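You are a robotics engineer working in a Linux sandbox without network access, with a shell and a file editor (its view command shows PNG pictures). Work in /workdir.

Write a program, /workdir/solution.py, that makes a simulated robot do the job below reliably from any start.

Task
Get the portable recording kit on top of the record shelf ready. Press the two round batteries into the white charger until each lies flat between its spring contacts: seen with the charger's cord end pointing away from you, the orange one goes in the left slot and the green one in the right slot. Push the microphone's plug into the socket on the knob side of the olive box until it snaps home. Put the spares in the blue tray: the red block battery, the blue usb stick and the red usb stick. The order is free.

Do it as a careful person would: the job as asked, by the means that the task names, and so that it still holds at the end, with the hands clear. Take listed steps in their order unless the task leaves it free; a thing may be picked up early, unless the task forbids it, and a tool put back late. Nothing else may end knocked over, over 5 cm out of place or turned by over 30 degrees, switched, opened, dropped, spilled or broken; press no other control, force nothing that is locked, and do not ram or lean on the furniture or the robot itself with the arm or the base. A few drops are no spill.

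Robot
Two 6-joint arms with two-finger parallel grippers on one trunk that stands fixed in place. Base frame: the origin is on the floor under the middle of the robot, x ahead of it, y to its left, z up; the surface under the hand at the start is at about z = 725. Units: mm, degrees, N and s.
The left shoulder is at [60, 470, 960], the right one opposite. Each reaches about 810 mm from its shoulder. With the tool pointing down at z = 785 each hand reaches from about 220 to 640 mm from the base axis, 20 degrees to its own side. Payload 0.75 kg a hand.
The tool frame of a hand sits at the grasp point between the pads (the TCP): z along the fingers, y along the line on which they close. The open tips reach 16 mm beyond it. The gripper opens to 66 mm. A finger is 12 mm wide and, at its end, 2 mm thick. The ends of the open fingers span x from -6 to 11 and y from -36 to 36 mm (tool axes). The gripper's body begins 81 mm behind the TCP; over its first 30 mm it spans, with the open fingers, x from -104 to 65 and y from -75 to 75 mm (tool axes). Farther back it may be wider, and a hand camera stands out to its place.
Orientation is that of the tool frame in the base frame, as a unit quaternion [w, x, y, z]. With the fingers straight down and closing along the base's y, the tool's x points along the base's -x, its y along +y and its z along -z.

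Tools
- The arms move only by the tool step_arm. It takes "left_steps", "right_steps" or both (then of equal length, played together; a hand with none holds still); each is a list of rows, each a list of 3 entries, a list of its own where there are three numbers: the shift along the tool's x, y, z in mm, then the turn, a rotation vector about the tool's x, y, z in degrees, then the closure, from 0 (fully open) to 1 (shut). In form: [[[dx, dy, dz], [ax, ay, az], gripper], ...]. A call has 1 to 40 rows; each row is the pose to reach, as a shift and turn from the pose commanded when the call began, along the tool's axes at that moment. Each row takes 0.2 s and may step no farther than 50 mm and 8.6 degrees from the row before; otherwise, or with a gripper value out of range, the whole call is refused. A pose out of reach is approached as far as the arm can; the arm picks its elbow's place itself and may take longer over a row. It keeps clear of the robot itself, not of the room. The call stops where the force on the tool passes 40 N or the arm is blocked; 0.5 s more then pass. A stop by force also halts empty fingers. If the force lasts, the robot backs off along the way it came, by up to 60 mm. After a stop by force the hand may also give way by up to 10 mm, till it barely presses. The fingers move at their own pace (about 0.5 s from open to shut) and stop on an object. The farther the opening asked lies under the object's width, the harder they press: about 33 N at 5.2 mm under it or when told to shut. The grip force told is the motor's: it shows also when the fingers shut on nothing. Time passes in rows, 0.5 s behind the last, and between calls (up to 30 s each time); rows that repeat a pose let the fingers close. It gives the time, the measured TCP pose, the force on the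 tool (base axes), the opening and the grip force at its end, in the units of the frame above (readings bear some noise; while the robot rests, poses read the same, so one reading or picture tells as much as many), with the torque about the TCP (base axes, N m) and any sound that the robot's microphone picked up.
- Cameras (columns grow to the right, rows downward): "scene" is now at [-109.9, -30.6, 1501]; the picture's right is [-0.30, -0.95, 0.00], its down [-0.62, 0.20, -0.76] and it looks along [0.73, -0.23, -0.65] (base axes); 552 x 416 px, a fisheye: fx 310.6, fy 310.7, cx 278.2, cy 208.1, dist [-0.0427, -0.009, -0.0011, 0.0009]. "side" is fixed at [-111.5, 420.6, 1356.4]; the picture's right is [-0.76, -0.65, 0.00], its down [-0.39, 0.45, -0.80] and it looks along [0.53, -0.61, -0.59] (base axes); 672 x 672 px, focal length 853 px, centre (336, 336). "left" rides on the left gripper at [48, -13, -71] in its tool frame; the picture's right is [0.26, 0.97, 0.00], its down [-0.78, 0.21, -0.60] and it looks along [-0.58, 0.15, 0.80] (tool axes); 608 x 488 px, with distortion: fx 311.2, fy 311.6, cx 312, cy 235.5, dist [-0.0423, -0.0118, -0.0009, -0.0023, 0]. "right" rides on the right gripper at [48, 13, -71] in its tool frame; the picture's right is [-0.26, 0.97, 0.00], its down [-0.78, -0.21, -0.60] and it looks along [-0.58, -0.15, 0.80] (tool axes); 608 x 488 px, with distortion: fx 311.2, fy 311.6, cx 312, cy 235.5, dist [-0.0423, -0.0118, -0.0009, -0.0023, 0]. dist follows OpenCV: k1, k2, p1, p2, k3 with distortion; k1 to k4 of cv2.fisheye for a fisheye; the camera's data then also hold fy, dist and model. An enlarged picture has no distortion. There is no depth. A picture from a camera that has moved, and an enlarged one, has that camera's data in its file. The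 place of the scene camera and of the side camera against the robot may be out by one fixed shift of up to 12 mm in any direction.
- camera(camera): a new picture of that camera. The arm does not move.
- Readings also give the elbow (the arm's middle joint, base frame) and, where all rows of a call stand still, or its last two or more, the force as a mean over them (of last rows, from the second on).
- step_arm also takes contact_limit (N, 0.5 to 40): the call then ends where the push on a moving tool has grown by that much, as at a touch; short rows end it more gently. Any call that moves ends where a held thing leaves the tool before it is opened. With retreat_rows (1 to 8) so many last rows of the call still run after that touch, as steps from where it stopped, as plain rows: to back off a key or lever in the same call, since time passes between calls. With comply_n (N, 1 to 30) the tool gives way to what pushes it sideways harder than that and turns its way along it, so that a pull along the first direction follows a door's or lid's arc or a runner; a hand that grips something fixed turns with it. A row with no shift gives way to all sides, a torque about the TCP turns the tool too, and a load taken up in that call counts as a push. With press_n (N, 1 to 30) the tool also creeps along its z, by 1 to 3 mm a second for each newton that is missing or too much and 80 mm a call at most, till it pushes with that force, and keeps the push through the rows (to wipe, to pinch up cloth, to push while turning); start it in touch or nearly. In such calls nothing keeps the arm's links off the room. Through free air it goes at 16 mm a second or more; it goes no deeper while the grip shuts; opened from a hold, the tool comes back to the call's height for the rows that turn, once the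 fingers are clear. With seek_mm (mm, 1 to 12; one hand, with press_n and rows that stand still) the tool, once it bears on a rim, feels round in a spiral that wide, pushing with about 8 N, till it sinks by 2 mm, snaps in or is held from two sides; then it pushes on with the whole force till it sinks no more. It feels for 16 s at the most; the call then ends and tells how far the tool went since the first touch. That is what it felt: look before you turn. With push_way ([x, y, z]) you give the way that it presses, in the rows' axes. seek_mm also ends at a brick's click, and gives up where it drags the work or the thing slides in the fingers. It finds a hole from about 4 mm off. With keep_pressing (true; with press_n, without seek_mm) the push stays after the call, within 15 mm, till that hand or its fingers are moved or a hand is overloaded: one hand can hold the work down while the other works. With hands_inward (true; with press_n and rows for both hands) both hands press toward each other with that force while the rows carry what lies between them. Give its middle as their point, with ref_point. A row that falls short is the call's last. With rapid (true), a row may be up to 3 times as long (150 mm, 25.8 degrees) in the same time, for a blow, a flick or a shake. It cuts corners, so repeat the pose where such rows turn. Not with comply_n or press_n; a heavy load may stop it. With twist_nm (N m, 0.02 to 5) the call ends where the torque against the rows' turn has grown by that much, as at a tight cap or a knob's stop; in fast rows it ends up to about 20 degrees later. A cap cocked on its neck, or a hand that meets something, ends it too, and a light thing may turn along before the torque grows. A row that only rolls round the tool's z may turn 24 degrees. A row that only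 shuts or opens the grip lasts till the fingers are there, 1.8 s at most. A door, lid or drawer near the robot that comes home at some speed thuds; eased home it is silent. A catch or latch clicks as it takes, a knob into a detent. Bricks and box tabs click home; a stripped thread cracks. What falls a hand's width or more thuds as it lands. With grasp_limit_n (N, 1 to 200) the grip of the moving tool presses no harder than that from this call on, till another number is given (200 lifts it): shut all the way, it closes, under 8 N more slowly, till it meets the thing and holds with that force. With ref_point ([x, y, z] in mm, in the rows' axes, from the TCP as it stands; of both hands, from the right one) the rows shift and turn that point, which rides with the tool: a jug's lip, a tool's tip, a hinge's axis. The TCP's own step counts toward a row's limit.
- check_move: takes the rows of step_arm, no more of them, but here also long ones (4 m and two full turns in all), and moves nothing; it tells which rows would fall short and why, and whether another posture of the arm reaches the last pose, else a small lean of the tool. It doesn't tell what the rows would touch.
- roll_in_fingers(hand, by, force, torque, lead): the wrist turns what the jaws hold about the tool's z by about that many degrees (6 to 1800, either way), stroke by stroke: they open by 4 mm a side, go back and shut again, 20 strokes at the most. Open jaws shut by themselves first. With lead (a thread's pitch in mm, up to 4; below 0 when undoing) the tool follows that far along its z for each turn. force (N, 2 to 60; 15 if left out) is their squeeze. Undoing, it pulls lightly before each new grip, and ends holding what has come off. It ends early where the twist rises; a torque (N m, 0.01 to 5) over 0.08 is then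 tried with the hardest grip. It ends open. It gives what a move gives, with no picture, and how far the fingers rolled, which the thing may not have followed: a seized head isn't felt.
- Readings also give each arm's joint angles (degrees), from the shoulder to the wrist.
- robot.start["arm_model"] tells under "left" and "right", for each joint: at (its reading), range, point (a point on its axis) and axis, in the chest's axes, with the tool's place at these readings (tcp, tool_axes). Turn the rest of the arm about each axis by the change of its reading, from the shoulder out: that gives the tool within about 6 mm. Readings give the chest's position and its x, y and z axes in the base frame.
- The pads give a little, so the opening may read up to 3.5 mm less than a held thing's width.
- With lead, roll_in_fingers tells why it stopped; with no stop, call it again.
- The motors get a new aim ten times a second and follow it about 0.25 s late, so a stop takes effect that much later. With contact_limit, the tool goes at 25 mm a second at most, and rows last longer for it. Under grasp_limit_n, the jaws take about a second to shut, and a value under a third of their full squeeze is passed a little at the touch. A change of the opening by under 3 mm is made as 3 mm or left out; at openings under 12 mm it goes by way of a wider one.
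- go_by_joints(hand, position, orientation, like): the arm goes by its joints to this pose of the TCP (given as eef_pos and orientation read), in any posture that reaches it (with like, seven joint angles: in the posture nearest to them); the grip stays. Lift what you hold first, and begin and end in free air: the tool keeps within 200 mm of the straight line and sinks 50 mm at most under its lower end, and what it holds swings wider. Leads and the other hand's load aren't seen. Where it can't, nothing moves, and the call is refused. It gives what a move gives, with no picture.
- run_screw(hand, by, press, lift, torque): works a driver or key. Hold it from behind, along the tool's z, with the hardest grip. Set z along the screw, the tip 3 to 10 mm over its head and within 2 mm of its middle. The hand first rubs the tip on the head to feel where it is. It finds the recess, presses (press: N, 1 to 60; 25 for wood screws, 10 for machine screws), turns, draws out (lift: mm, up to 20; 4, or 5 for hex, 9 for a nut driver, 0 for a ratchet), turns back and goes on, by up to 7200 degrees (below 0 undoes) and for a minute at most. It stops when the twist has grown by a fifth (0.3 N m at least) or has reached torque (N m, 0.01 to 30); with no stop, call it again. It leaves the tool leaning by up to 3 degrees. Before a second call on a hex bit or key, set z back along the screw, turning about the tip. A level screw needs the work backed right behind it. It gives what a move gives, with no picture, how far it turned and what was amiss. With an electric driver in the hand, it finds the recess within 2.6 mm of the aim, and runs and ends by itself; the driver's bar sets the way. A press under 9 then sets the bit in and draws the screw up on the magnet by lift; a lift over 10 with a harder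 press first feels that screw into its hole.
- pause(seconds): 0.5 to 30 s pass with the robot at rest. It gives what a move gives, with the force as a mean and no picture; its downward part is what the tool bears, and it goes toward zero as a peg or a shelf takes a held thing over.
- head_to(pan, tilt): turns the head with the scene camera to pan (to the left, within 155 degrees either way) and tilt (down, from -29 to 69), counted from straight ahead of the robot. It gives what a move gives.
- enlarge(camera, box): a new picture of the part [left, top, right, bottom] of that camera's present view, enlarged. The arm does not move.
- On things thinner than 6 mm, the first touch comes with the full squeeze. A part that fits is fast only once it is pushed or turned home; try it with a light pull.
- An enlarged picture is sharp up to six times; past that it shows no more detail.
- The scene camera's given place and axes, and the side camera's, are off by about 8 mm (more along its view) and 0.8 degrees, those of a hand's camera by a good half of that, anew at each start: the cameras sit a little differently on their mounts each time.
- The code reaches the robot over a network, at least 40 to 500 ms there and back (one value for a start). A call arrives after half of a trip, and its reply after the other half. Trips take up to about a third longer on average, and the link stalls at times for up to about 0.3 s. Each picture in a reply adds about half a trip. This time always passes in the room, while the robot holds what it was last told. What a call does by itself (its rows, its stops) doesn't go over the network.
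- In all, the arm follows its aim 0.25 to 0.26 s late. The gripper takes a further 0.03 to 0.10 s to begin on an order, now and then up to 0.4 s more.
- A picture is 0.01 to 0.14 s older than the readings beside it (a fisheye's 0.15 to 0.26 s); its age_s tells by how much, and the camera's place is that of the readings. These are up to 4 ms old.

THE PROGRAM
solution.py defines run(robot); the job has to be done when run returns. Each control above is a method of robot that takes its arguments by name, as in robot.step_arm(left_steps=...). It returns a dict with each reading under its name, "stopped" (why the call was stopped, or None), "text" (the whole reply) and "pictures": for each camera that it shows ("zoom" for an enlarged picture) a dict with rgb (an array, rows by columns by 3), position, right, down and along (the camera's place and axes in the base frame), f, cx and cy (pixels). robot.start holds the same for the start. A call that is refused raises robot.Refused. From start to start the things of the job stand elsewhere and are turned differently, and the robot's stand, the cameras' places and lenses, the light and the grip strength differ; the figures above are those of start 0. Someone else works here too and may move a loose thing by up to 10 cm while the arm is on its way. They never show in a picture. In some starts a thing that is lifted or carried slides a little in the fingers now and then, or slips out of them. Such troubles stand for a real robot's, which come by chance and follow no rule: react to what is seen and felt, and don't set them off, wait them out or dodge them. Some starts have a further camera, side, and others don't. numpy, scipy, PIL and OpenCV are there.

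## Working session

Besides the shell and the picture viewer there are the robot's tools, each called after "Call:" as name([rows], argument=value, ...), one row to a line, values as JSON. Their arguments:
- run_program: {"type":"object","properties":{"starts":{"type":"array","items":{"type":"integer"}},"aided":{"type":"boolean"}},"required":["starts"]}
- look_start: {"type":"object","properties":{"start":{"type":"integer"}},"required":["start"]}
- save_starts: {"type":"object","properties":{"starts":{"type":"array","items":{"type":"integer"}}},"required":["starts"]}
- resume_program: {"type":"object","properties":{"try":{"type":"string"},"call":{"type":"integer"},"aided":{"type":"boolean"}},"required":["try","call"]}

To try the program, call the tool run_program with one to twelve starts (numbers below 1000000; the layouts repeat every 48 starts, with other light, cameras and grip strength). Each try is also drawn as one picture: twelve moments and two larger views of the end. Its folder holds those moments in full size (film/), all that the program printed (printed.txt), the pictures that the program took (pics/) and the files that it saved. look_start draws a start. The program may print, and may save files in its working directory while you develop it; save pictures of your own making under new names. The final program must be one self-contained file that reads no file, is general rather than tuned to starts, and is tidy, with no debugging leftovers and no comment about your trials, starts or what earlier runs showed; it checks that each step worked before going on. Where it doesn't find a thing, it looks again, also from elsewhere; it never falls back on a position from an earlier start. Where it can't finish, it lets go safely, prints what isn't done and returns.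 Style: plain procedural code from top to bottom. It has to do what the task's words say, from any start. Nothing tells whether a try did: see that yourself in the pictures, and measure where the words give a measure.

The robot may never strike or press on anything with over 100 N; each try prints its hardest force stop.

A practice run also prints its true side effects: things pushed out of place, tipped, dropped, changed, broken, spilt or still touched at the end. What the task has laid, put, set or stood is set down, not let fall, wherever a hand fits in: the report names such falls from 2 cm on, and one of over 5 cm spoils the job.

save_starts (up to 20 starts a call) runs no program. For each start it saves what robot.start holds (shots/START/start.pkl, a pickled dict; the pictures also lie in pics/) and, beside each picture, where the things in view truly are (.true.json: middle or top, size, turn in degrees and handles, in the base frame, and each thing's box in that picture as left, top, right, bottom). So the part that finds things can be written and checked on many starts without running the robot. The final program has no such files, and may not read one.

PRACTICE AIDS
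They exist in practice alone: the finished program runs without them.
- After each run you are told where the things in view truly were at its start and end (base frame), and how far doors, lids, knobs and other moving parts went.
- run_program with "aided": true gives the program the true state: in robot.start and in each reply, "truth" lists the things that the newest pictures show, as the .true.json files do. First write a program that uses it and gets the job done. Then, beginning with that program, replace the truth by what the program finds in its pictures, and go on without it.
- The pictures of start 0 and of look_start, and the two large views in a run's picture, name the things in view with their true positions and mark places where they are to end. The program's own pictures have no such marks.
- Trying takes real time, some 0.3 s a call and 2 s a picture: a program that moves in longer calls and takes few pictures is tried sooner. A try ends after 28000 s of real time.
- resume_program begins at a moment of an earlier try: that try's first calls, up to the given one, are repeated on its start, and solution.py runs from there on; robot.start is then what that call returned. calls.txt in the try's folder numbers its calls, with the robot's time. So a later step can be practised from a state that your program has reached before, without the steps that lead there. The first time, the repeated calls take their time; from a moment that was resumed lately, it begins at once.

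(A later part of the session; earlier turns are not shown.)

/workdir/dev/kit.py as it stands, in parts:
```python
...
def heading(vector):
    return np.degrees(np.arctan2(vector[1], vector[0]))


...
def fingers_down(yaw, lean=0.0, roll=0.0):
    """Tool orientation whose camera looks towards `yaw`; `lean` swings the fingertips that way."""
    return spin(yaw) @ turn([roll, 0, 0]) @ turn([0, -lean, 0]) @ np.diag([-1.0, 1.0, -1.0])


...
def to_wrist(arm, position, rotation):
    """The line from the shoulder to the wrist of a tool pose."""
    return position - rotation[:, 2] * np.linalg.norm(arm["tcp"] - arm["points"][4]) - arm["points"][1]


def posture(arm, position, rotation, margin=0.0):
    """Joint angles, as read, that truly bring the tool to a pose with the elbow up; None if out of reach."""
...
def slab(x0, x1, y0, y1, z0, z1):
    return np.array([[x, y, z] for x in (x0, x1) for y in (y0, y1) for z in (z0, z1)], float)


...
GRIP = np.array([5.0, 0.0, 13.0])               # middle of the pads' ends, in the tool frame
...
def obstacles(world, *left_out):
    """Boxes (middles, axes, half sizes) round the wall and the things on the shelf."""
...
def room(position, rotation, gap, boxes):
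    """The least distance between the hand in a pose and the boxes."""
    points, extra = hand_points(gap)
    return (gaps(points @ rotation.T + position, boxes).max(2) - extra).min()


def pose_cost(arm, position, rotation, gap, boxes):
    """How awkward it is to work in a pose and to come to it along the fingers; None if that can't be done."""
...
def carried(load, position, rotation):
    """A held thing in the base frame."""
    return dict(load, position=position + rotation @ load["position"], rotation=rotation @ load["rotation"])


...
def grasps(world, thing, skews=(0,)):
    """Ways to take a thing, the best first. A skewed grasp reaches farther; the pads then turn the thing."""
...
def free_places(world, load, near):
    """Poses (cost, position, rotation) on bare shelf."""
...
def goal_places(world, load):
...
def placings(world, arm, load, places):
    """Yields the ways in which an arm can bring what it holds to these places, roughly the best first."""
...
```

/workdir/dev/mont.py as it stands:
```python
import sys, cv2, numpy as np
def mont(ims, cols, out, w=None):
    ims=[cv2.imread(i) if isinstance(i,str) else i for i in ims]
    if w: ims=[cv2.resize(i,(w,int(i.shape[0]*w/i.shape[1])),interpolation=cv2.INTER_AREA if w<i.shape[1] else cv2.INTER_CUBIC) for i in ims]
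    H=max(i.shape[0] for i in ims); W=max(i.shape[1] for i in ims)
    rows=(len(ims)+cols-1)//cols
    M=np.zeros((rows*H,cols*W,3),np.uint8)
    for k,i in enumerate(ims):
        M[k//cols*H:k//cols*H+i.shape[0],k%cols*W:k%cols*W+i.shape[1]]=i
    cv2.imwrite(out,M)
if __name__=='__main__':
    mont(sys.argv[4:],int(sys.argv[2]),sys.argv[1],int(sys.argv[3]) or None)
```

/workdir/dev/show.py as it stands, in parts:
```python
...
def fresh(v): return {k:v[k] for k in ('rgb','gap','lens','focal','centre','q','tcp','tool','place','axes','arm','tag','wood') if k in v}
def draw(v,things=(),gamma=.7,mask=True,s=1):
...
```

Call:
run_program(starts=[5,14,9], aided=true)

```text
start 5: the program ran to its end; ended at 1184 s after 429 calls; force stops 0; side effects: interface was pushed out of place; picture: runs/037_start5/film.png
truly, at the start (base frame, mm): rechargeable battery middle [343.0, -133.0, 732.0], turned 93.0 degrees; first charger slot top [449.0, -107.0, 743.0], turned 90.0 degrees; rechargeable battery middle [290.0, -16.0, 732.0], turned -9.0 degrees; second charger slot top [411.0, -107.0, 743.0], turned 90.0 degrees; usb stick middle [351.0, 90.0, 729.0], turned 90.0 degrees; blue battery tray middle [501.0, 123.0, 732.0], turned 177.0 degrees; usb stick middle [571.0, 20.0, 729.0], turned 90.0 degrees; block battery middle [328.0, 33.0, 749.0], turned -12.0 degrees; microphone plug middle [358.0, -250.0, 731.0], turned 90.0 degrees; interface input socket middle [457.0, -214.0, 748.0], turned -90.0 degrees; interface gain knob middle [449.0, -250.0, 748.0], turned to 135.0 degrees (shut 0.0, open 270.0); interface volume knob middle [449.0, -330.0, 753.0], turned to 135.0 degrees (shut 0.0, open 270.0); microphone cord middle [419.0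, -372.0, 742.0]; battery charger middle [430.0, -100.0, 739.0], turned 180.0 degrees; olive audio interface middle [520.0, -280.0, 751.0], turned -90.0 degrees; charger mains cord middle [542.0, -165.0, 729.0]
truly, at the end (base frame, mm): rechargeable battery middle [447.0, -108.0, 750.0], turned -89.0 degrees; first charger slot top [446.0, -108.0, 743.0], turned 91.0 degrees; rechargeable battery middle [407.0, -108.0, 750.0], turned -89.0 degrees; second charger slot top [408.0, -108.0, 743.0], turned 91.0 degrees; usb stick middle [466.0, 123.0, 733.0], turned 177.0 degrees; blue battery tray middle [502.0, 122.0, 732.0], turned 177.0 degrees; usb stick middle [571.0, 20.0, 729.0], turned 90.0 degrees; block battery middle [521.0, 131.0, 753.0], turned 86.0 degrees; microphone plug middle [410.0, -212.0, 731.0], turned -77.0 degrees; interface input socket middle [521.0, -214.0, 747.0], turned -88.0 degrees; microphone cord middle [392.0, -378.0, 738.0]; headphones middle [450.0, 360.0, 762.0], turned 90.0 degrees; interface volume knob middle [516.0, -330.0, 752.0], turned to 135.0 degrees (shut 0.0, open 270.0); interface gain knob middle [513.0, -250.0, 747.0], turned to 135.0 degrees (shut 0.0, open 270.0); microphone middle [521.0, -515.0, 744.0], turned 87.0 degrees; olive audio interface middle [585.0, -278.0, 751.0], turned -88.0 degrees
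truly, parts that move: interface gain knob turns from 0 (shut) to 270 (open) degrees: 135 at the start, 135 to 135 on the way, 135 at the end; interface volume knob turns from 0 (shut) to 270 (open) degrees: 135 at the start, 135 to 135 on the way, 135 at the end
02 0.02]
330 t 771.7 BRING plug r c2 y10 l15 g26 
   333 see plug True 0.46 0.40 [ 414.39 -210.57  732.02] [ 6.39  0.43  1.02 -0.59]
   339 plug_in
   343 load 0.38 [ 0.06  0.03 14.3 ] moved [-0.64  0.03  0.21] [-0.03  0.85 -0.11] err [ 6.81 -0.1   0.67  0.89] gap 10.8
the socket was not seen
   348 load 0.35 [ 0.1   0.04 14.51] moved [0.04 0.01 0.21] [-0.02  1.31 -0.05] err [ 6.84 -0.83  0.76  0.89] gap 10.8
   355 see plug True 0.57 0.50 [ 422.16 -210.41  732.02] [12.16  1.59  1.02  2.26]
   360 see box True 0.57 0.18 [ 590.96 -276.3   752.02] [ 5.96  1.7   1.02 -0.19]
   364 see plug True 0.59 0.20 [ 418.25 -209.68  732.02] [ 8.25  2.32  1.02 -0.47]
there is no way to take the red usb stick
   371 see tray True 0.96 0.14 [509.02 122.53 733.02] [ 7.02  0.53  1.02 -0.23]
   375 see red usb stick True 0.82 0.20 [577.73  21.07 730.02] [ 6.73  1.07  1.02 -0.44]
there is no way to take the red usb stick
   380 see tray True 0.96 0.15 [508.76 122.48 733.02] [ 6.76  0.48  1.02 -0.2 ]
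   384 see red usb stick True 0.71 0.20 [578.37  21.23 730.02] [ 7.37  1.23  1.02 -0.16]
there is no way to take the red usb stick
   389 see tray True 0.96 0.14 [508.84 122.47 733.02] [ 6.84  0.47  1.02 -0.23]
   393 see red usb stick True 0.76 0.20 [578.12  21.01 730.02] [ 7.12  1.01  1.02 -0.42]
there is no way to take the red usb stick
   398 see tray True 0.95 0.14 [508.72 122.54 733.02] [ 6.72  0.54  1.02 -0.26]
   402 see red usb stick True 0.77 0.19 [578.57  20.99 730.02] [ 7.57  0.99  1.02 -0.56]
there is no way to take the red usb stick
   407 see tray True 0.96 0.14 [508.73 122.45 733.02] [ 6.73  0.45  1.02 -0.23]
   411 see red usb stick True 0.85 0.20 [577.87  21.13 730.02] [ 6.87  1.13  1.02 -0.69]
there is no way to take the red usb stick
   416 see tray True 0.96 0.14 [508.88 122.41 733.02] [ 6.88  0.41  1.02 -0.16]
   421 see charger True 0.84 0.10 [ 435.22 -100.52  740.52] [ 8.22  0.48  1.52 -0.56]
   421 slot 0.69 [-0.13  1.35 -0.01] 0.0 True [([447.0, -108.0, 750.0], 0), ([407.0, -108.0, 750.0], 30)]
   421 slot 0.90 [-0.17 -1.55  0.02] -0.0 True [([447.0, -108.0, 750.0], 0), ([407.0, -108.0, 750.0], 30)]
   427 see tray True 0.95 0.17 [509.08 122.42 733.02] [ 7.08  0.42  1.02 -0.21]
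   427 see blue usb stick True 0.96 0.14 [472.66 123.59 734.02] [ 6.66  0.59  1.02 -0.29]
   427 see block battery True 0.85 0.15 [527.91 131.39 752.52] [ 6.91  0.39 -0.48  1.92]
Not done: the red usb stick is not in the tray; the plug is not in the box
t 1183.5
calls 429 real 2642

start 14: the program ran to its end; ended at 608 s after 322 calls; force stops 5, the hardest at 40 N; side effects: none; picture: runs/037_start14/film.png
truly, at the start (base frame, mm): rechargeable battery middle [327.0, -138.0, 732.0], turned 160.0 degrees; first charger slot top [499.0, -57.0, 743.0], turned 90.0 degrees; rechargeable battery middle [391.0, 25.0, 732.0], turned 157.0 degrees; second charger slot top [461.0, -57.0, 743.0], turned 90.0 degrees; usb stick middle [401.0, 140.0, 729.0], turned 90.0 degrees; blue battery tray middle [569.0, 169.0, 732.0], turned -153.0 degrees; usb stick middle [621.0, 70.0, 729.0], turned 90.0 degrees; block battery middle [348.0, 172.0, 749.0], turned -67.0 degrees; microphone plug middle [408.0, -200.0, 731.0], turned 90.0 degrees; interface input socket middle [507.0, -164.0, 748.0], turned -90.0 degrees; interface gain knob middle [499.0, -200.0, 748.0], turned to 135.0 degrees (shut 0.0, open 270.0); battery charger middle [480.0, -50.0, 739.0], turned 180.0 degrees; interface volume knob middle [499.0, -280.0, 753.0], turned to 135.0 degrees (shut 0.0, open 270.0); microphone cord middle [469.0, -322.0, 742.0]; olive audio interface middle [570.0, -230.0, 751.0], turned -90.0 degrees; charger mains cord middle [592.0, -115.0, 729.0]
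truly, at the end (base frame, mm): rechargeable battery middle [493.0, -59.0, 750.0], turned -89.0 degrees; first charger slot top [493.0, -59.0, 743.0], turned 91.0 degrees; rechargeable battery middle [456.0, -59.0, 750.0], turned 91.0 degrees; second charger slot top [455.0, -59.0, 743.0], turned 91.0 degrees; usb stick middle [542.0, 151.0, 733.0], turned 26.0 degrees; blue battery tray middle [572.0, 168.0, 732.0], turned -154.0 degrees; usb stick middle [608.0, 170.0, 733.0], turned 6.0 degrees; block battery middle [561.0, 176.0, 753.0], turned -64.0 degrees; microphone plug middle [487.0, -163.0, 748.0], turned -87.0 degrees; interface input socket middle [507.0, -162.0, 748.0], turned -87.0 degrees; microphone cord middle [456.0, -327.0, 740.0]; headphones middle [500.0, 410.0, 762.0], turned 90.0 degrees; interface volume knob middle [506.0, -278.0, 752.0], turned to 135.0 degrees (shut 0.0, open 270.0); interface gain knob middle [501.0, -199.0, 748.0], turned to 135.0 degrees (shut 0.0, open 270.0); microphone middle [571.0, -465.0, 744.0], turned 87.0 degrees; olive audio interface middle [574.0, -224.0, 751.0], turned -87.0 degrees
truly, parts that move: interface gain knob turns from 0 (shut) to 270 (open) degrees: 135 at the start, 135 to 135 on the way, 135 at the end; interface volume knob turns from 0 (shut) to 270 (open) degrees: 135 at the start, 135 to 135 on the way, 135 at the end
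   242 pushed [ 570.66 -158.67  746.92] [([552.0, -159.0, 747.0], -89.0, 99), ([572.0, -160.0, 747.0], -90.0, 90)]
   245 load 0.66 [-3.68  0.16 14.42] moved [-0.58  0.12  0.03] [-0.15 -6.17 -0.94] err [1.43 0.11 0.94 2.1 ] gap 10.6
   245 socket [ 569.96 -159.03  747.3 ] [([572.0, -160.0, 747.0], -90.0, 90)]
   262 push [ 572.31 -156.21  745.73] [([553.0, -157.0, 746.0], -89.0, 93), ([573.0, -160.0, 747.0], -90.0, 90)]
   # 263 step_arm stopped in row 3 (right hand): the force on the tool passed its limit at 40 N (the readings are from after the stop); the commanded pose is now the measured one None
   264 pushed [ 572.18 -155.57  746.31] [([553.0, -156.0, 746.0], -89.0, 93), ([572.0, -160.0, 747.0], -90.0, 90)]
   267 load 0.61 [-2.28  0.16 14.84] moved [1.4  0.   0.43] [ 0.   -2.61  0.12] err [ 0.21  0.38 -0.27  1.26] gap 10.6
   267 socket [ 570.17 -159.37  747.3 ] [([572.0, -160.0, 747.0], -90.0, 90)]
   284 push [ 571.19 -157.88  747.85] [([553.0, -158.0, 748.0], -88.0, 91), ([573.0, -160.0, 747.0], -90.0, 90)]
   # 285 step_arm stopped in row 3 (right hand): the force on the tool passed its limit at 40 N (the readings are from after the stop); the commanded pose is now the measured one None
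   286 pushed [ 571.12 -156.84  747.92] [([553.0, -157.0, 748.0], -89.0, 91), ([572.0, -160.0, 747.0], -90.0, 90)]
   289 load 0.61 [-1.68  0.15 14.88] moved [ 0.6  -0.01  0.03] [ 0.02 -1.13  0.24] err [-0.33 -0.54 -0.45  1.08] gap 10.6
   289 socket [ 570.13 -159.56  747.3 ] [([572.0, -160.0, 747.0], -90.0, 90)]
   304 push [ 569.59 -159.45  744.94] [([552.0, -160.0, 746.0], -89.0, 92), ([573.0, -160.0, 747.0], -90.0, 90)]
   # 305 step_arm stopped in row 3 (right hand): the force on the tool passed its limit at 40 N (the readings are from after the stop); the commanded pose is now the measured one snap
   306 pushed [ 570.48 -160.31  745.92] [([553.0, -160.0, 747.0], -90.0, 91), ([572.0, -160.0, 747.0], -90.0, 90)]
   316 see box True 0.81 0.15 [ 573.32 -226.84  750.8 ] [-0.68 -2.84 -0.2   0.48]
   316 plug sits 0.36 [ 2.33 -1.13 -0.68  0.16] True
   # 319 step_arm stopped in row 5 (right hand): the force on the tool passed its limit at 40 N (the readings are from after the stop); the commanded pose is now the measured one None
the arm was stopped: stopped in row 5 (right hand): the force on the tool passed its limit at 40 N (the readings are from after the stop); the commanded pose is now the measured one
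The recording kit is ready.
t 607.9
calls 322 real 954

start 9: the program ran to its end; ended at 614 s after 290 calls; force stops 1, the hardest at 40 N; side effects: none; picture: runs/037_start9/film.png
truly, at the start (base frame, mm): rechargeable battery middle [283.0, -62.0, 732.0], turned 3.0 degrees; first charger slot top [449.0, -107.0, 743.0], turned 90.0 degrees; rechargeable battery middle [269.0, -140.0, 732.0], turned -87.0 degrees; second charger slot top [411.0, -107.0, 743.0], turned 90.0 degrees; usb stick middle [351.0, 90.0, 729.0], turned 90.0 degrees; blue battery tray middle [491.0, 99.0, 732.0], turned -174.0 degrees; usb stick middle [571.0, 20.0, 729.0], turned 90.0 degrees; block battery middle [303.0, 8.0, 749.0], turned 173.0 degrees; microphone plug middle [358.0, -250.0, 731.0], turned 90.0 degrees; interface input socket middle [457.0, -214.0, 748.0], turned -90.0 degrees; interface volume knob middle [449.0, -330.0, 753.0], turned to 135.0 degrees (shut 0.0, open 270.0); microphone cord middle [419.0, -372.0, 742.0]; interface gain knob middle [449.0, -250.0, 748.0], turned to 135.0 degrees (shut 0.0, open 270.0); olive audio interface middle [520.0, -280.0, 751.0], turned -90.0 degrees; charger mains cord middle [542.0, -165.0, 729.0]; battery charger middle [430.0, -100.0, 739.0], turned 180.0 degrees
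truly, at the end (base frame, mm): rechargeable battery middle [449.0, -110.0, 750.0], turned -91.0 degrees; first charger slot top [450.0, -110.0, 743.0], turned 90.0 degrees; rechargeable battery middle [413.0, -110.0, 750.0], turned 89.0 degrees; second charger slot top [412.0, -110.0, 743.0], turned 90.0 degrees; usb stick middle [457.0, 95.0, 733.0], turned 5.0 degrees; blue battery tray middle [491.0, 99.0, 732.0], turned -174.0 degrees; usb stick middle [571.0, 20.0, 729.0], turned 90.0 degrees; block battery middle [493.0, 86.0, 753.0], turned 6.0 degrees; microphone plug middle [440.0, -214.0, 748.0], turned -86.0 degrees; interface input socket middle [460.0, -212.0, 748.0], turned -86.0 degrees; microphone cord middle [401.0, -380.0, 740.0]; interface volume knob middle [459.0, -329.0, 752.0], turned to 135.0 degrees (shut 0.0, open 270.0); headphones middle [450.0, 360.0, 762.0], turned 90.0 degrees; interface gain knob middle [454.0, -249.0, 748.0], turned to 135.0 degrees (shut 0.0, open 270.0); olive audio interface middle [527.0, -274.0, 751.0], turned -86.0 degrees; microphone middle [521.0, -515.0, 744.0], turned 87.0 degrees
truly, parts that move: interface volume knob turns from 0 (shut) to 270 (open) degrees: 135 at the start, 135 to 135 on the way, 135 at the end; interface gain knob turns from 0 (shut) to 270 (open) degrees: 135 at the start, 135 to 135 on the way, 135 at the end
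0.05 -0.44] [ 0.09 -2.12  0.43] err [ 2.73  1.7  -0.79 -0.9 ] gap 10.5
   198 socket [ 522.12 -212.99  746.63] [([521.0, -214.0, 747.0], -88.0, 90)]
   213 push [ 521.86 -211.29  745.95] [([501.0, -213.0, 747.0], -88.0, 89), ([522.0, -213.0, 747.0], -89.0, 90)]
   # 214 step_arm stopped in row 4 (right hand): the force on the tool passed its limit at 40 N (the readings are from after the stop); the commanded pose is now the measured one snap
   215 pushed [ 523.66 -209.98  746.4 ] [([503.0, -212.0, 747.0], -90.0, 90), ([523.0, -212.0, 747.0], -90.0, 90)]
   225 see box True 0.55 0.17 [ 528.49 -273.78  750.13] [ 1.49  0.22 -0.87 -0.23]
   225 plug sits 0.58 [ 5.21  3.39 -1.32 -0.09] True
there is no way to take the red usb stick
   232 see tray True 0.96 0.14 [494.11 100.61 731.13] [ 3.11  1.61 -0.87  0.49]
   236 see red usb stick True 0.81 0.19 [574.99  21.35 728.13] [ 3.99  1.35 -0.87 -0.67]
there is no way to take the red usb stick
   241 see tray True 0.95 0.14 [494.35 100.77 731.13] [ 3.35  1.77 -0.87  0.39]
   245 see red usb stick True 0.81 0.20 [575.55  21.57 728.13] [ 4.55  1.57 -0.87 -0.19]
there is no way to take the red usb stick
   250 see tray True 0.96 0.14 [493.88 100.38 731.13] [ 2.88  1.38 -0.87  0.47]
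   254 see red usb stick True 0.85 0.20 [575.46  21.42 728.13] [ 4.46  1.42 -0.87 -0.42]
there is no way to take the red usb stick
   259 see tray True 0.96 0.14 [494.14 100.64 731.13] [ 3.14  1.64 -0.87  0.42]
   263 see red usb stick True 0.82 0.21 [575.87  21.34 728.13] [ 4.87  1.34 -0.87 -0.76]
there is no way to take the red usb stick
   268 see tray True 0.96 0.14 [494.05 100.59 731.13] [ 3.05  1.59 -0.87  0.5 ]
   272 see red usb stick True 0.82 0.21 [575.74  21.55 728.13] [ 4.74  1.55 -0.87 -0.35]
there is no way to take the red usb stick
   277 see tray True 0.96 0.14 [494.09 100.47 731.13] [ 3.09  1.47 -0.87  0.36]
   282 see charger True 0.86 0.09 [ 434.73 -102.08  738.64] [ 3.73  0.92 -0.36 -0.21]
   282 slot 0.76 [ 0.1  -0.15 -0.02] 0.0 True [([449.0, -110.0, 750.0], 1), ([413.0, -110.0, 750.0], 0)]
   282 slot 0.93 [0.01 0.45 0.  ] -0.0 True [([449.0, -110.0, 750.0], 1), ([413.0, -110.0, 750.0], 0)]
   288 see tray True 0.94 0.17 [493.63 100.33 731.13] [ 2.63  1.33 -0.87  0.46]
   288 see blue usb stick True 0.96 0.14 [460.34  95.75 732.13] [ 3.34  0.75 -0.87  0.67]
   288 see block battery True 0.82 0.17 [496.74  87.43 750.63] [ 3.74  1.43 -2.37 -0.47]
Not done: the red usb stick is not in the tray
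t 613.5
calls 290 real 885
```

```bash
cd /workdir && grep -v " see " runs/037_start5/printed.txt | cut -c1-170 | head -50; ls runs/037_start5/*.pkl | tr '\n' ' '; echo; grep -v " see " runs/037_start14/printed.txt | cut -c1-170 | head -34; tail -8 runs/037_start14/calls.txt; python3 -c "
import pickle;s=pickle.load(open('shots/5/start.pkl','rb'));print(s['arm_model']['left']['range'])"
```

```text
calibration: 57 pairs of views agree within 0.23 mm
calibration: 193 pairs of views agree within 0.20 mm
calibration: 192 pairs of views agree within 0.20 mm
49 t 88.7 BRING orange battery r c16 y93 l8 g28 
   60 seat_battery
   63 load 0.61 [ 5.93 -0.   13.48] moved [ 0.93 -0.    0.32] [0.01 1.21 0.08] err [ 7.58 -1.    0.67  0.28] gap 12.7
   80 slot 0.70 [-0.04  1.8   0.03] -0.0 True [([447.0, -107.0, 750.0], 1), ([290.0, -16.0, 732.0], 0)]
80 t 166.7 BRING green battery r c16 y-9 l8 g28 
   90 seat_battery
   92 load 0.51 [ 4.7   0.01 14.04] moved [0.3  0.01 0.28] [-0.01  2.05 -0.1 ] err [6.91 0.07 0.62 0.09] gap 12.7
   111 slot 0.88 [ 0.02 -1.47  0.03] -0.0 True [([447.0, -108.0, 750.0], 0), ([407.0, -108.0, 750.0], 30)]
111 t 219.8 BRING blue usb stick l c6 y-180 l8 g32 
   126 load 0.86 [ 5.07  0.   14.8 ] moved [0.29 0.   0.44] [0.01 4.63 0.06] err [7.05 0.95 0.64 0.47] gap 16.8
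135 t 265.6 BRING block battery l c0 y168 l8 g32 
   147 load 0.75 [ 8.93 -0.   17.85] moved [ 1.13 -0.    0.83] [-0.3   0.22 -0.12] err [ 6.81  0.49 -0.69  1.35] gap 16.3
155 t 301.9 BRING plug r c4 y177 l15 g26 
181 t 389.8 BRING plug r c4 y177 l15 g26 
   193 plug_in
   198 load 0.48 [ 1.19 -0.   13.47] moved [0. 0. 0.] [0. 0. 0.] err [ 6.05 -0.9   0.53 -0.09] gap 10.8
the socket was not seen
   203 load 0.48 [ 1.19 -0.   13.47] moved [0. 0. 0.] [0. 0. 0.] err [ 6.13 -1.1   0.32  0.  ] gap 10.8
219 t 492.1 BRING plug r c2 y11 l15 g26 
   229 plug_in
   233 load 0.33 [-0.07  0.04 13.78] moved [-0.21  0.04  0.48] [-0.03  2.29 -0.12] err [ 7.2  -0.53  0.83  0.97] gap 10.8
the socket was not seen
   238 load 0.36 [-0.09  0.05 13.98] moved [-0.02  0.01  0.19] [-0.01  1.09 -0.04] err [ 6.66 -0.83  0.6   1.02] gap 10.8
255 t 584.2 BRING plug r c2 y13 l15 g26 
   266 plug_in
   270 load 0.41 [ 1.71  0.03 15.14] moved [-0.98  0.03  0.08] [-0.02  0.02 -0.11] err [ 8.19 -0.93  0.19  0.88] gap 10.8
the socket was not seen
   275 load 0.42 [ 1.81  0.04 15.31] moved [0.1  0.01 0.17] [-0.01  1.38 -0.04] err [ 7.87 -0.58  0.23  0.25] gap 10.8
292 t 677.5 BRING plug r c2 y9 l15 g26 
   303 plug_in
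   307 load 0.38 [-0.75  0.03 14.63] moved [-0.22  0.03  0.34] [-0.03  0.74 -0.11] err [ 7.12 -0.02  0.39  0.32] gap 10.8
the socket was not seen
   312 load 0.41 [-1.69  0.05 14.74] moved [-0.94  0.02  0.11] [-0.04  2.76 -0.1 ] err [ 8.91 -0.8  -0.14  1.12] gap 10.8
330 t 771.7 BRING plug r c2 y10 l15 g26 
   339 plug_in
   343 load 0.38 [ 0.06  0.03 14.3 ] moved [-0.64  0.03  0.21] [-0.03  0.85 -0.11] err [ 6.81 -0.1   0.67  0.89] gap 10.8
the socket was not seen
   348 load 0.35 [ 0.1   0.04 14.51] moved [0.04 0.01 0.21] [-0.02  1.31 -0.05] err [ 6.84 -0.83  0.76  0.89] gap 10.8
there is no way to take the red usb stick
there is no way to take the red usb stick
there is no way to take the red usb stick
there is no way to take the red usb stick
there is no way to take the red usb stick
there is no way to take the red usb stick
   421 slot 0.69 [-0.13  1.35 -0.01] 0.0 True [([447.0, -108.0, 750.0], 0), ([407.0, -108.0, 750.0], 30)]
   421 slot 0.90 [-0.17 -1.55  0.02] -0.0 True [([447.0, -108.0, 750.0], 0), ([407.0, -108.0, 750.0], 30)]
Not done: the red usb stick is not in the tray; the plug is not in the box
runs/037_start5/snap111.pkl runs/037_start5/snap135.pkl runs/037_start5/snap155.pkl runs/037_start5/snap181.pkl runs/037_start5/snap193.pkl runs/037_start5/snap210.pkl runs/037_start5/snap219.pkl runs/037_start5/snap229.pkl runs/037_start5/snap246.pkl runs/037_start5/snap255.pkl runs/037_start5/snap266.pkl runs/037_start5/snap283.pkl runs/037_start5/snap292.pkl runs/037_start5/snap303.pkl runs/037_start5/snap321.pkl runs/037_start5/snap330.pkl runs/037_start5/snap339.pkl runs/037_start5/snap355.pkl runs/037_start5/snap364.pkl runs/037_start5/snap365.pkl runs/037_start5/snap375.pkl runs/037_start5/snap376.pkl runs/037_start5/snap384.pkl runs/037_start5/snap385.pkl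 runs/037_start5/snap393.pkl runs/037_start5/snap394.pkl runs/037_start5/snap402.pkl runs/037_start5/snap403.pkl runs/037_start5/snap411.pkl runs/037_start5/snap412.pkl runs/037_start5/snap49.pkl runs/037_start5/snap60.pkl runs/037_start5/snap80.pkl runs/037_start5/snap90.pkl runs/037_start5/views.pkl 
calibration: 56 pairs of views agree within 0.24 mm
calibration: 177 pairs of views agree within 0.23 mm
calibration: 175 pairs of views agree within 0.22 mm
49 t 94.6 BRING blue usb stick l c6 y0 l8 g32 
   59 load 0.78 [ 3.38  0.01 14.07] moved [-1.71  0.01  0.07] [-0.01  7.89  0.09] err [ 0.36 -0.12 -0.71 -0.11] gap 16.8
67 t 151.3 BRING block battery l c0 y-66 l8 g32 
   79 load 0.74 [ 6.41  0.04 19.2 ] moved [0.64 0.04 0.09] [-0.34 -2.4   0.07] err [-1.78  0.27 -1.59  0.02] gap 16.4
   85 load 0.86 [ 5.79  0.   20.04] moved [-0.62 -0.04  0.84] [-0.13 -0.07 -0.16] err [-0.62  0.9  -2.01 -0.13] gap 16.4
93 t 201.3 BRING orange battery r c26 y-19 l8 g28 
   105 seat_battery
   107 load 0.48 [ 5.83  0.   14.35] moved [0.16 0.   0.15] [-0.01  1.69 -0.08] err [ 0.52 -0.19 -1.27  0.27] gap 12.7
   125 slot 0.67 [1.04 1.15 0.5 ] 0.054 True [([495.0, -59.0, 750.0], 1), ([391.0, 25.0, 732.0], 0)]
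125 t 264.0 BRING green battery r c29 y-23 l8 g28 
   136 seat_battery
   138 load 0.38 [ 5.06  0.01 11.  ] moved [1.05 0.01 0.27] [ 0.   -0.73 -0.  ] err [ 0.35 -0.74 -1.46 -0.4 ] gap 12.7
   159 slot 0.94 [-0.8   0.74  0.02] -0.0 True [([493.0, -59.0, 750.0], 8), ([456.0, -59.0, 750.0], 0)]
159 t 323.0 BRING red usb stick l c69 y-29 l35 g42 
   172 load 0.59 [ 5.75  0.   13.86] moved [-3.18  0.   -0.42] [-0.87 11.97 -2.71] err [-1.77  6.02  4.48  4.59] gap 16.7
182 t 369.4 BRING plug r c3 y-179 l15 g26 
210 t 433.3 BRING plug r c3 y-179 l15 g26 
   221 plug_in
   226 load 0.57 [-3.1   0.03 14.38] moved [-2.58  0.03 -0.44] [-0.06 -0.22 -0.27] err [0.62 0.72 0.83 0.53] gap 10.6
   226 socket [ 568.16 -161.2   747.3 ] [([571.0, -162.0, 747.0], -88.0, 90)]
   240 push [ 568.01 -159.9   745.07] [([549.0, -161.0, 745.0], -89.0, 99), ([571.0, -162.0, 747.0], -88.0, 90)]
   # 241 step_arm stopped in row 4 (right hand): the force on the tool passed its limit at 40 N (the readings are from after the stop); the commanded pose is now the meas
   242 pushed [ 570.66 -158.67  746.92] [([552.0, -159.0, 747.0], -89.0, 99), ([572.0, -160.0, 747.0], -90.0, 90)]
   245 load 0.66 [-3.68  0.16 14.42] moved [-0.58  0.12  0.03] [-0.15 -6.17 -0.94] err [1.43 0.11 0.94 2.1 ] gap 10.6
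   245 socket [ 569.96 -159.03  747.3 ] [([572.0, -160.0, 747.0], -90.0, 90)]
   262 push [ 572.31 -156.21  745.73] [([553.0, -157.0, 746.0], -89.0, 93), ([573.0, -160.0, 747.0], -90.0, 90)]
   # 263 step_arm stopped in row 3 (right hand): the force on the tool passed its limit at 40 N (the readings are from after the stop); the commanded pose is now the meas
   264 pushed [ 572.18 -155.57  746.31] [([553.0, -156.0, 746.0], -89.0, 93), ([572.0, -160.0, 747.0], -90.0, 90)]
   267 load 0.61 [-2.28  0.16 14.84] moved [1.4  0.   0.43] [ 0.   -2.61  0.12] err [ 0.21  0.38 -0.27  1.26] gap 10.6
   267 socket [ 570.17 -159.37  747.3 ] [([572.0, -160.0, 747.0], -90.0, 90)]
   284 push [ 571.19 -157.88  747.85] [([553.0, -158.0, 748.0], -88.0, 91), ([573.0, -160.0, 747.0], -90.0, 90)]
315 593.5 s step_arm
316 593.7 s camera
317 597.6 s step_arm
318 597.8 s camera
319 599.4 s step_arm
320 600.3 s go_by_joints
321 605.9 s step_arm
322 607.9 s step_arm
[[-175.0, 175.0], [-104.0, 70.0], [0.0, 0.0], [2.0, 178.0], [-175.0, 175.0], [-105.0, 126.0], [-175.0, 175.0]]
```

```bash
cd /workdir && cat > dev/t27.py <<'E'
from show import *
ims=[]
for run,ns in (('037_start5',(198,233,270)),('037_start14',(226,245,267))):
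    V=[v for v in pickle.load(open(f'runs/{run}/views.pkl','rb')) if v['n'] in ns]
    ims.append(np.hstack([cv2.resize(draw(fresh(v),[carried(v['load'],v['tcp'],v['tool'])]),(608,488)) for v in V]))
cv2.imwrite('/tmp/m.png',np.vstack(ims))
E
python3 dev/t27.py
```

```text
(no output)
```

View /tmp/m.png

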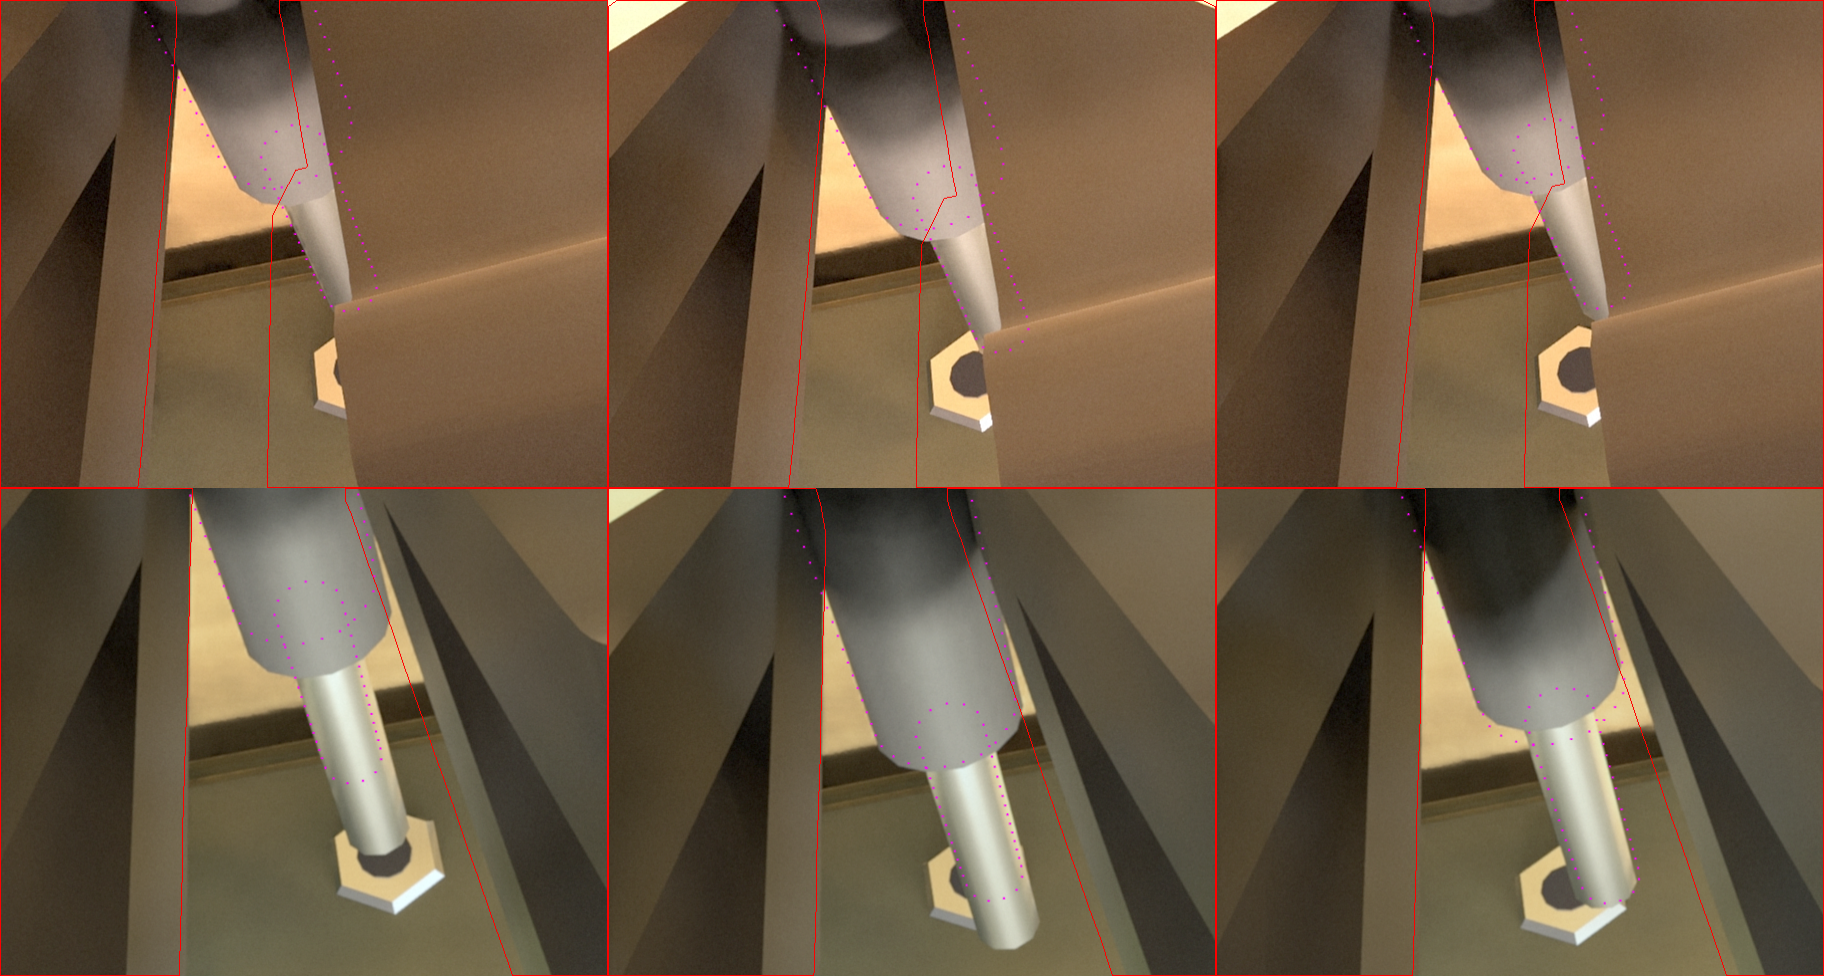

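```bash
cd /workdir && cat > dev/t28.py <<'E'
from show import *
import time
def lw(path):
    w=pickle.load(open(path,'rb'));return w
w=lw('runs/037_start5/snap111.pkl')
print(w['arms'][0]['offset'],w['arms'][1]['offset'],w['arms'][0]['mount'][0],w['arms'][1]['mount'][0],w['wall'][0])
t=w['things']['red usb stick'];print(t['position'],heading(t['rotation'][:,0]))
boxes=obstacles(w,t['name'])
for arm in w['arms']:
  for skew in (0,10,20,30,40):
    out=[]
    for lean in (25,30,35,40,45):
        R=fingers_down(-skew*arm['side'],lean);p=t['position']-R@GRIP;p[2]=t['position'][2]-2.5-(slab(-0.5,9.5,0,0,16,16)@R[2]).min()
        q=posture(arm,p,R);c=pose_cost(arm,p,R,36,boxes)
        out.append('%3.0f %s room%3.0f c%s'%(np.linalg.norm(to_wrist(arm,p,R)),'--' if q is None else q[[1,2,4]].round(),room(p,R,36,boxes),None if c is None else round(c)))
    print(arm['name'],skew,' | '.join(out))
G=grasps(w,t,(0,-10,10,-20,20,-30,30));print(len(G))
for g in G[:4]: print(g['cost'],g['arm']['name'],next(placings(w,g['arm'],g['load'],goal_places(w,t)),None) is not None, len(list(islice(placings(w,g['arm'],g['load'],free_places(w,t,t['position'])),24))))
E
python3 dev/t28.py
```

```text
[-1.04 -0.28  0.01  2.47 -1.52 -1.9 ] [ 0.22 -0.18  0.05 -0.28 -2.18  1.39] [ 46.46 -13.69 -67.61] [ 45.02  16.79 -66.7 ] [747.93 -30.2  726.02]
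[578.06  20.4  730.02] -179.04321609076504
left 0 625 -- room  4 cNone | 614 -- room 17 cNone | 604 -- room 16 cNone | 595 -- room 16 cNone | 588 -- room 13 cNone
left 10 615 -- room  1 cNone | 602 -- room 13 cNone | 590 -- room 15 cNone | 579 [68. 45. 41.] room 11 cNone | 570 [67. 51. 37.] room  7 c19
left 20 608 -- room -1 cNone | 593 -- room 11 cNone | 580 [67. 45. 40.] room 13 c16 | 567 [65. 52. 32.] room 11 c12 | 556 [64. 58. 26.] room  3 c26
left 30 603 -- room -1 cNone | 588 -- room 10 cNone | 573 [65. 49. 34.] room 12 c10 | 560 [63. 56. 25.] room 10 c12 | 548 [62. 62. 17.] room  3 c28
left 40 602 -- room  1 cNone | 586 [68. 41. 43.] room 11 cNone | 570 [65. 51. 32.] room 12 c9 | 557 [62. 58. 22.] room  9 c12 | 544 -- room  3 cNone
right 0 655 -- room  4 cNone | 644 -- room 17 cNone | 635 -- room 16 cNone | 626 -- room 16 cNone | 619 -- room 13 cNone
right 10 645 -- room  1 cNone | 632 -- room 13 cNone | 620 -- room 14 cNone | 610 -- room 14 cNone | 601 -- room 12 cNone
right 20 637 -- room -1 cNone | 622 -- room 11 cNone | 609 -- room 14 cNone | 597 -- room 11 cNone | 586 -- room  7 cNone
right 30 631 -- room -1 cNone | 616 -- room 10 cNone | 601 -- room 17 cNone | 588 -- room 10 cNone | 576 [68. 47. 26.] room  6 cNone
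right 40 629 -- room  1 cNone | 613 -- room 11 cNone | 598 -- room 16 cNone | 584 -- room 12 cNone | 571 [67. 50. 21.] room  8 c22
4
25.907299961875403 left True 24
30.63624380081628 left True 24
40.83416221206832 left True 24
41.377271779156686 left True 24
```

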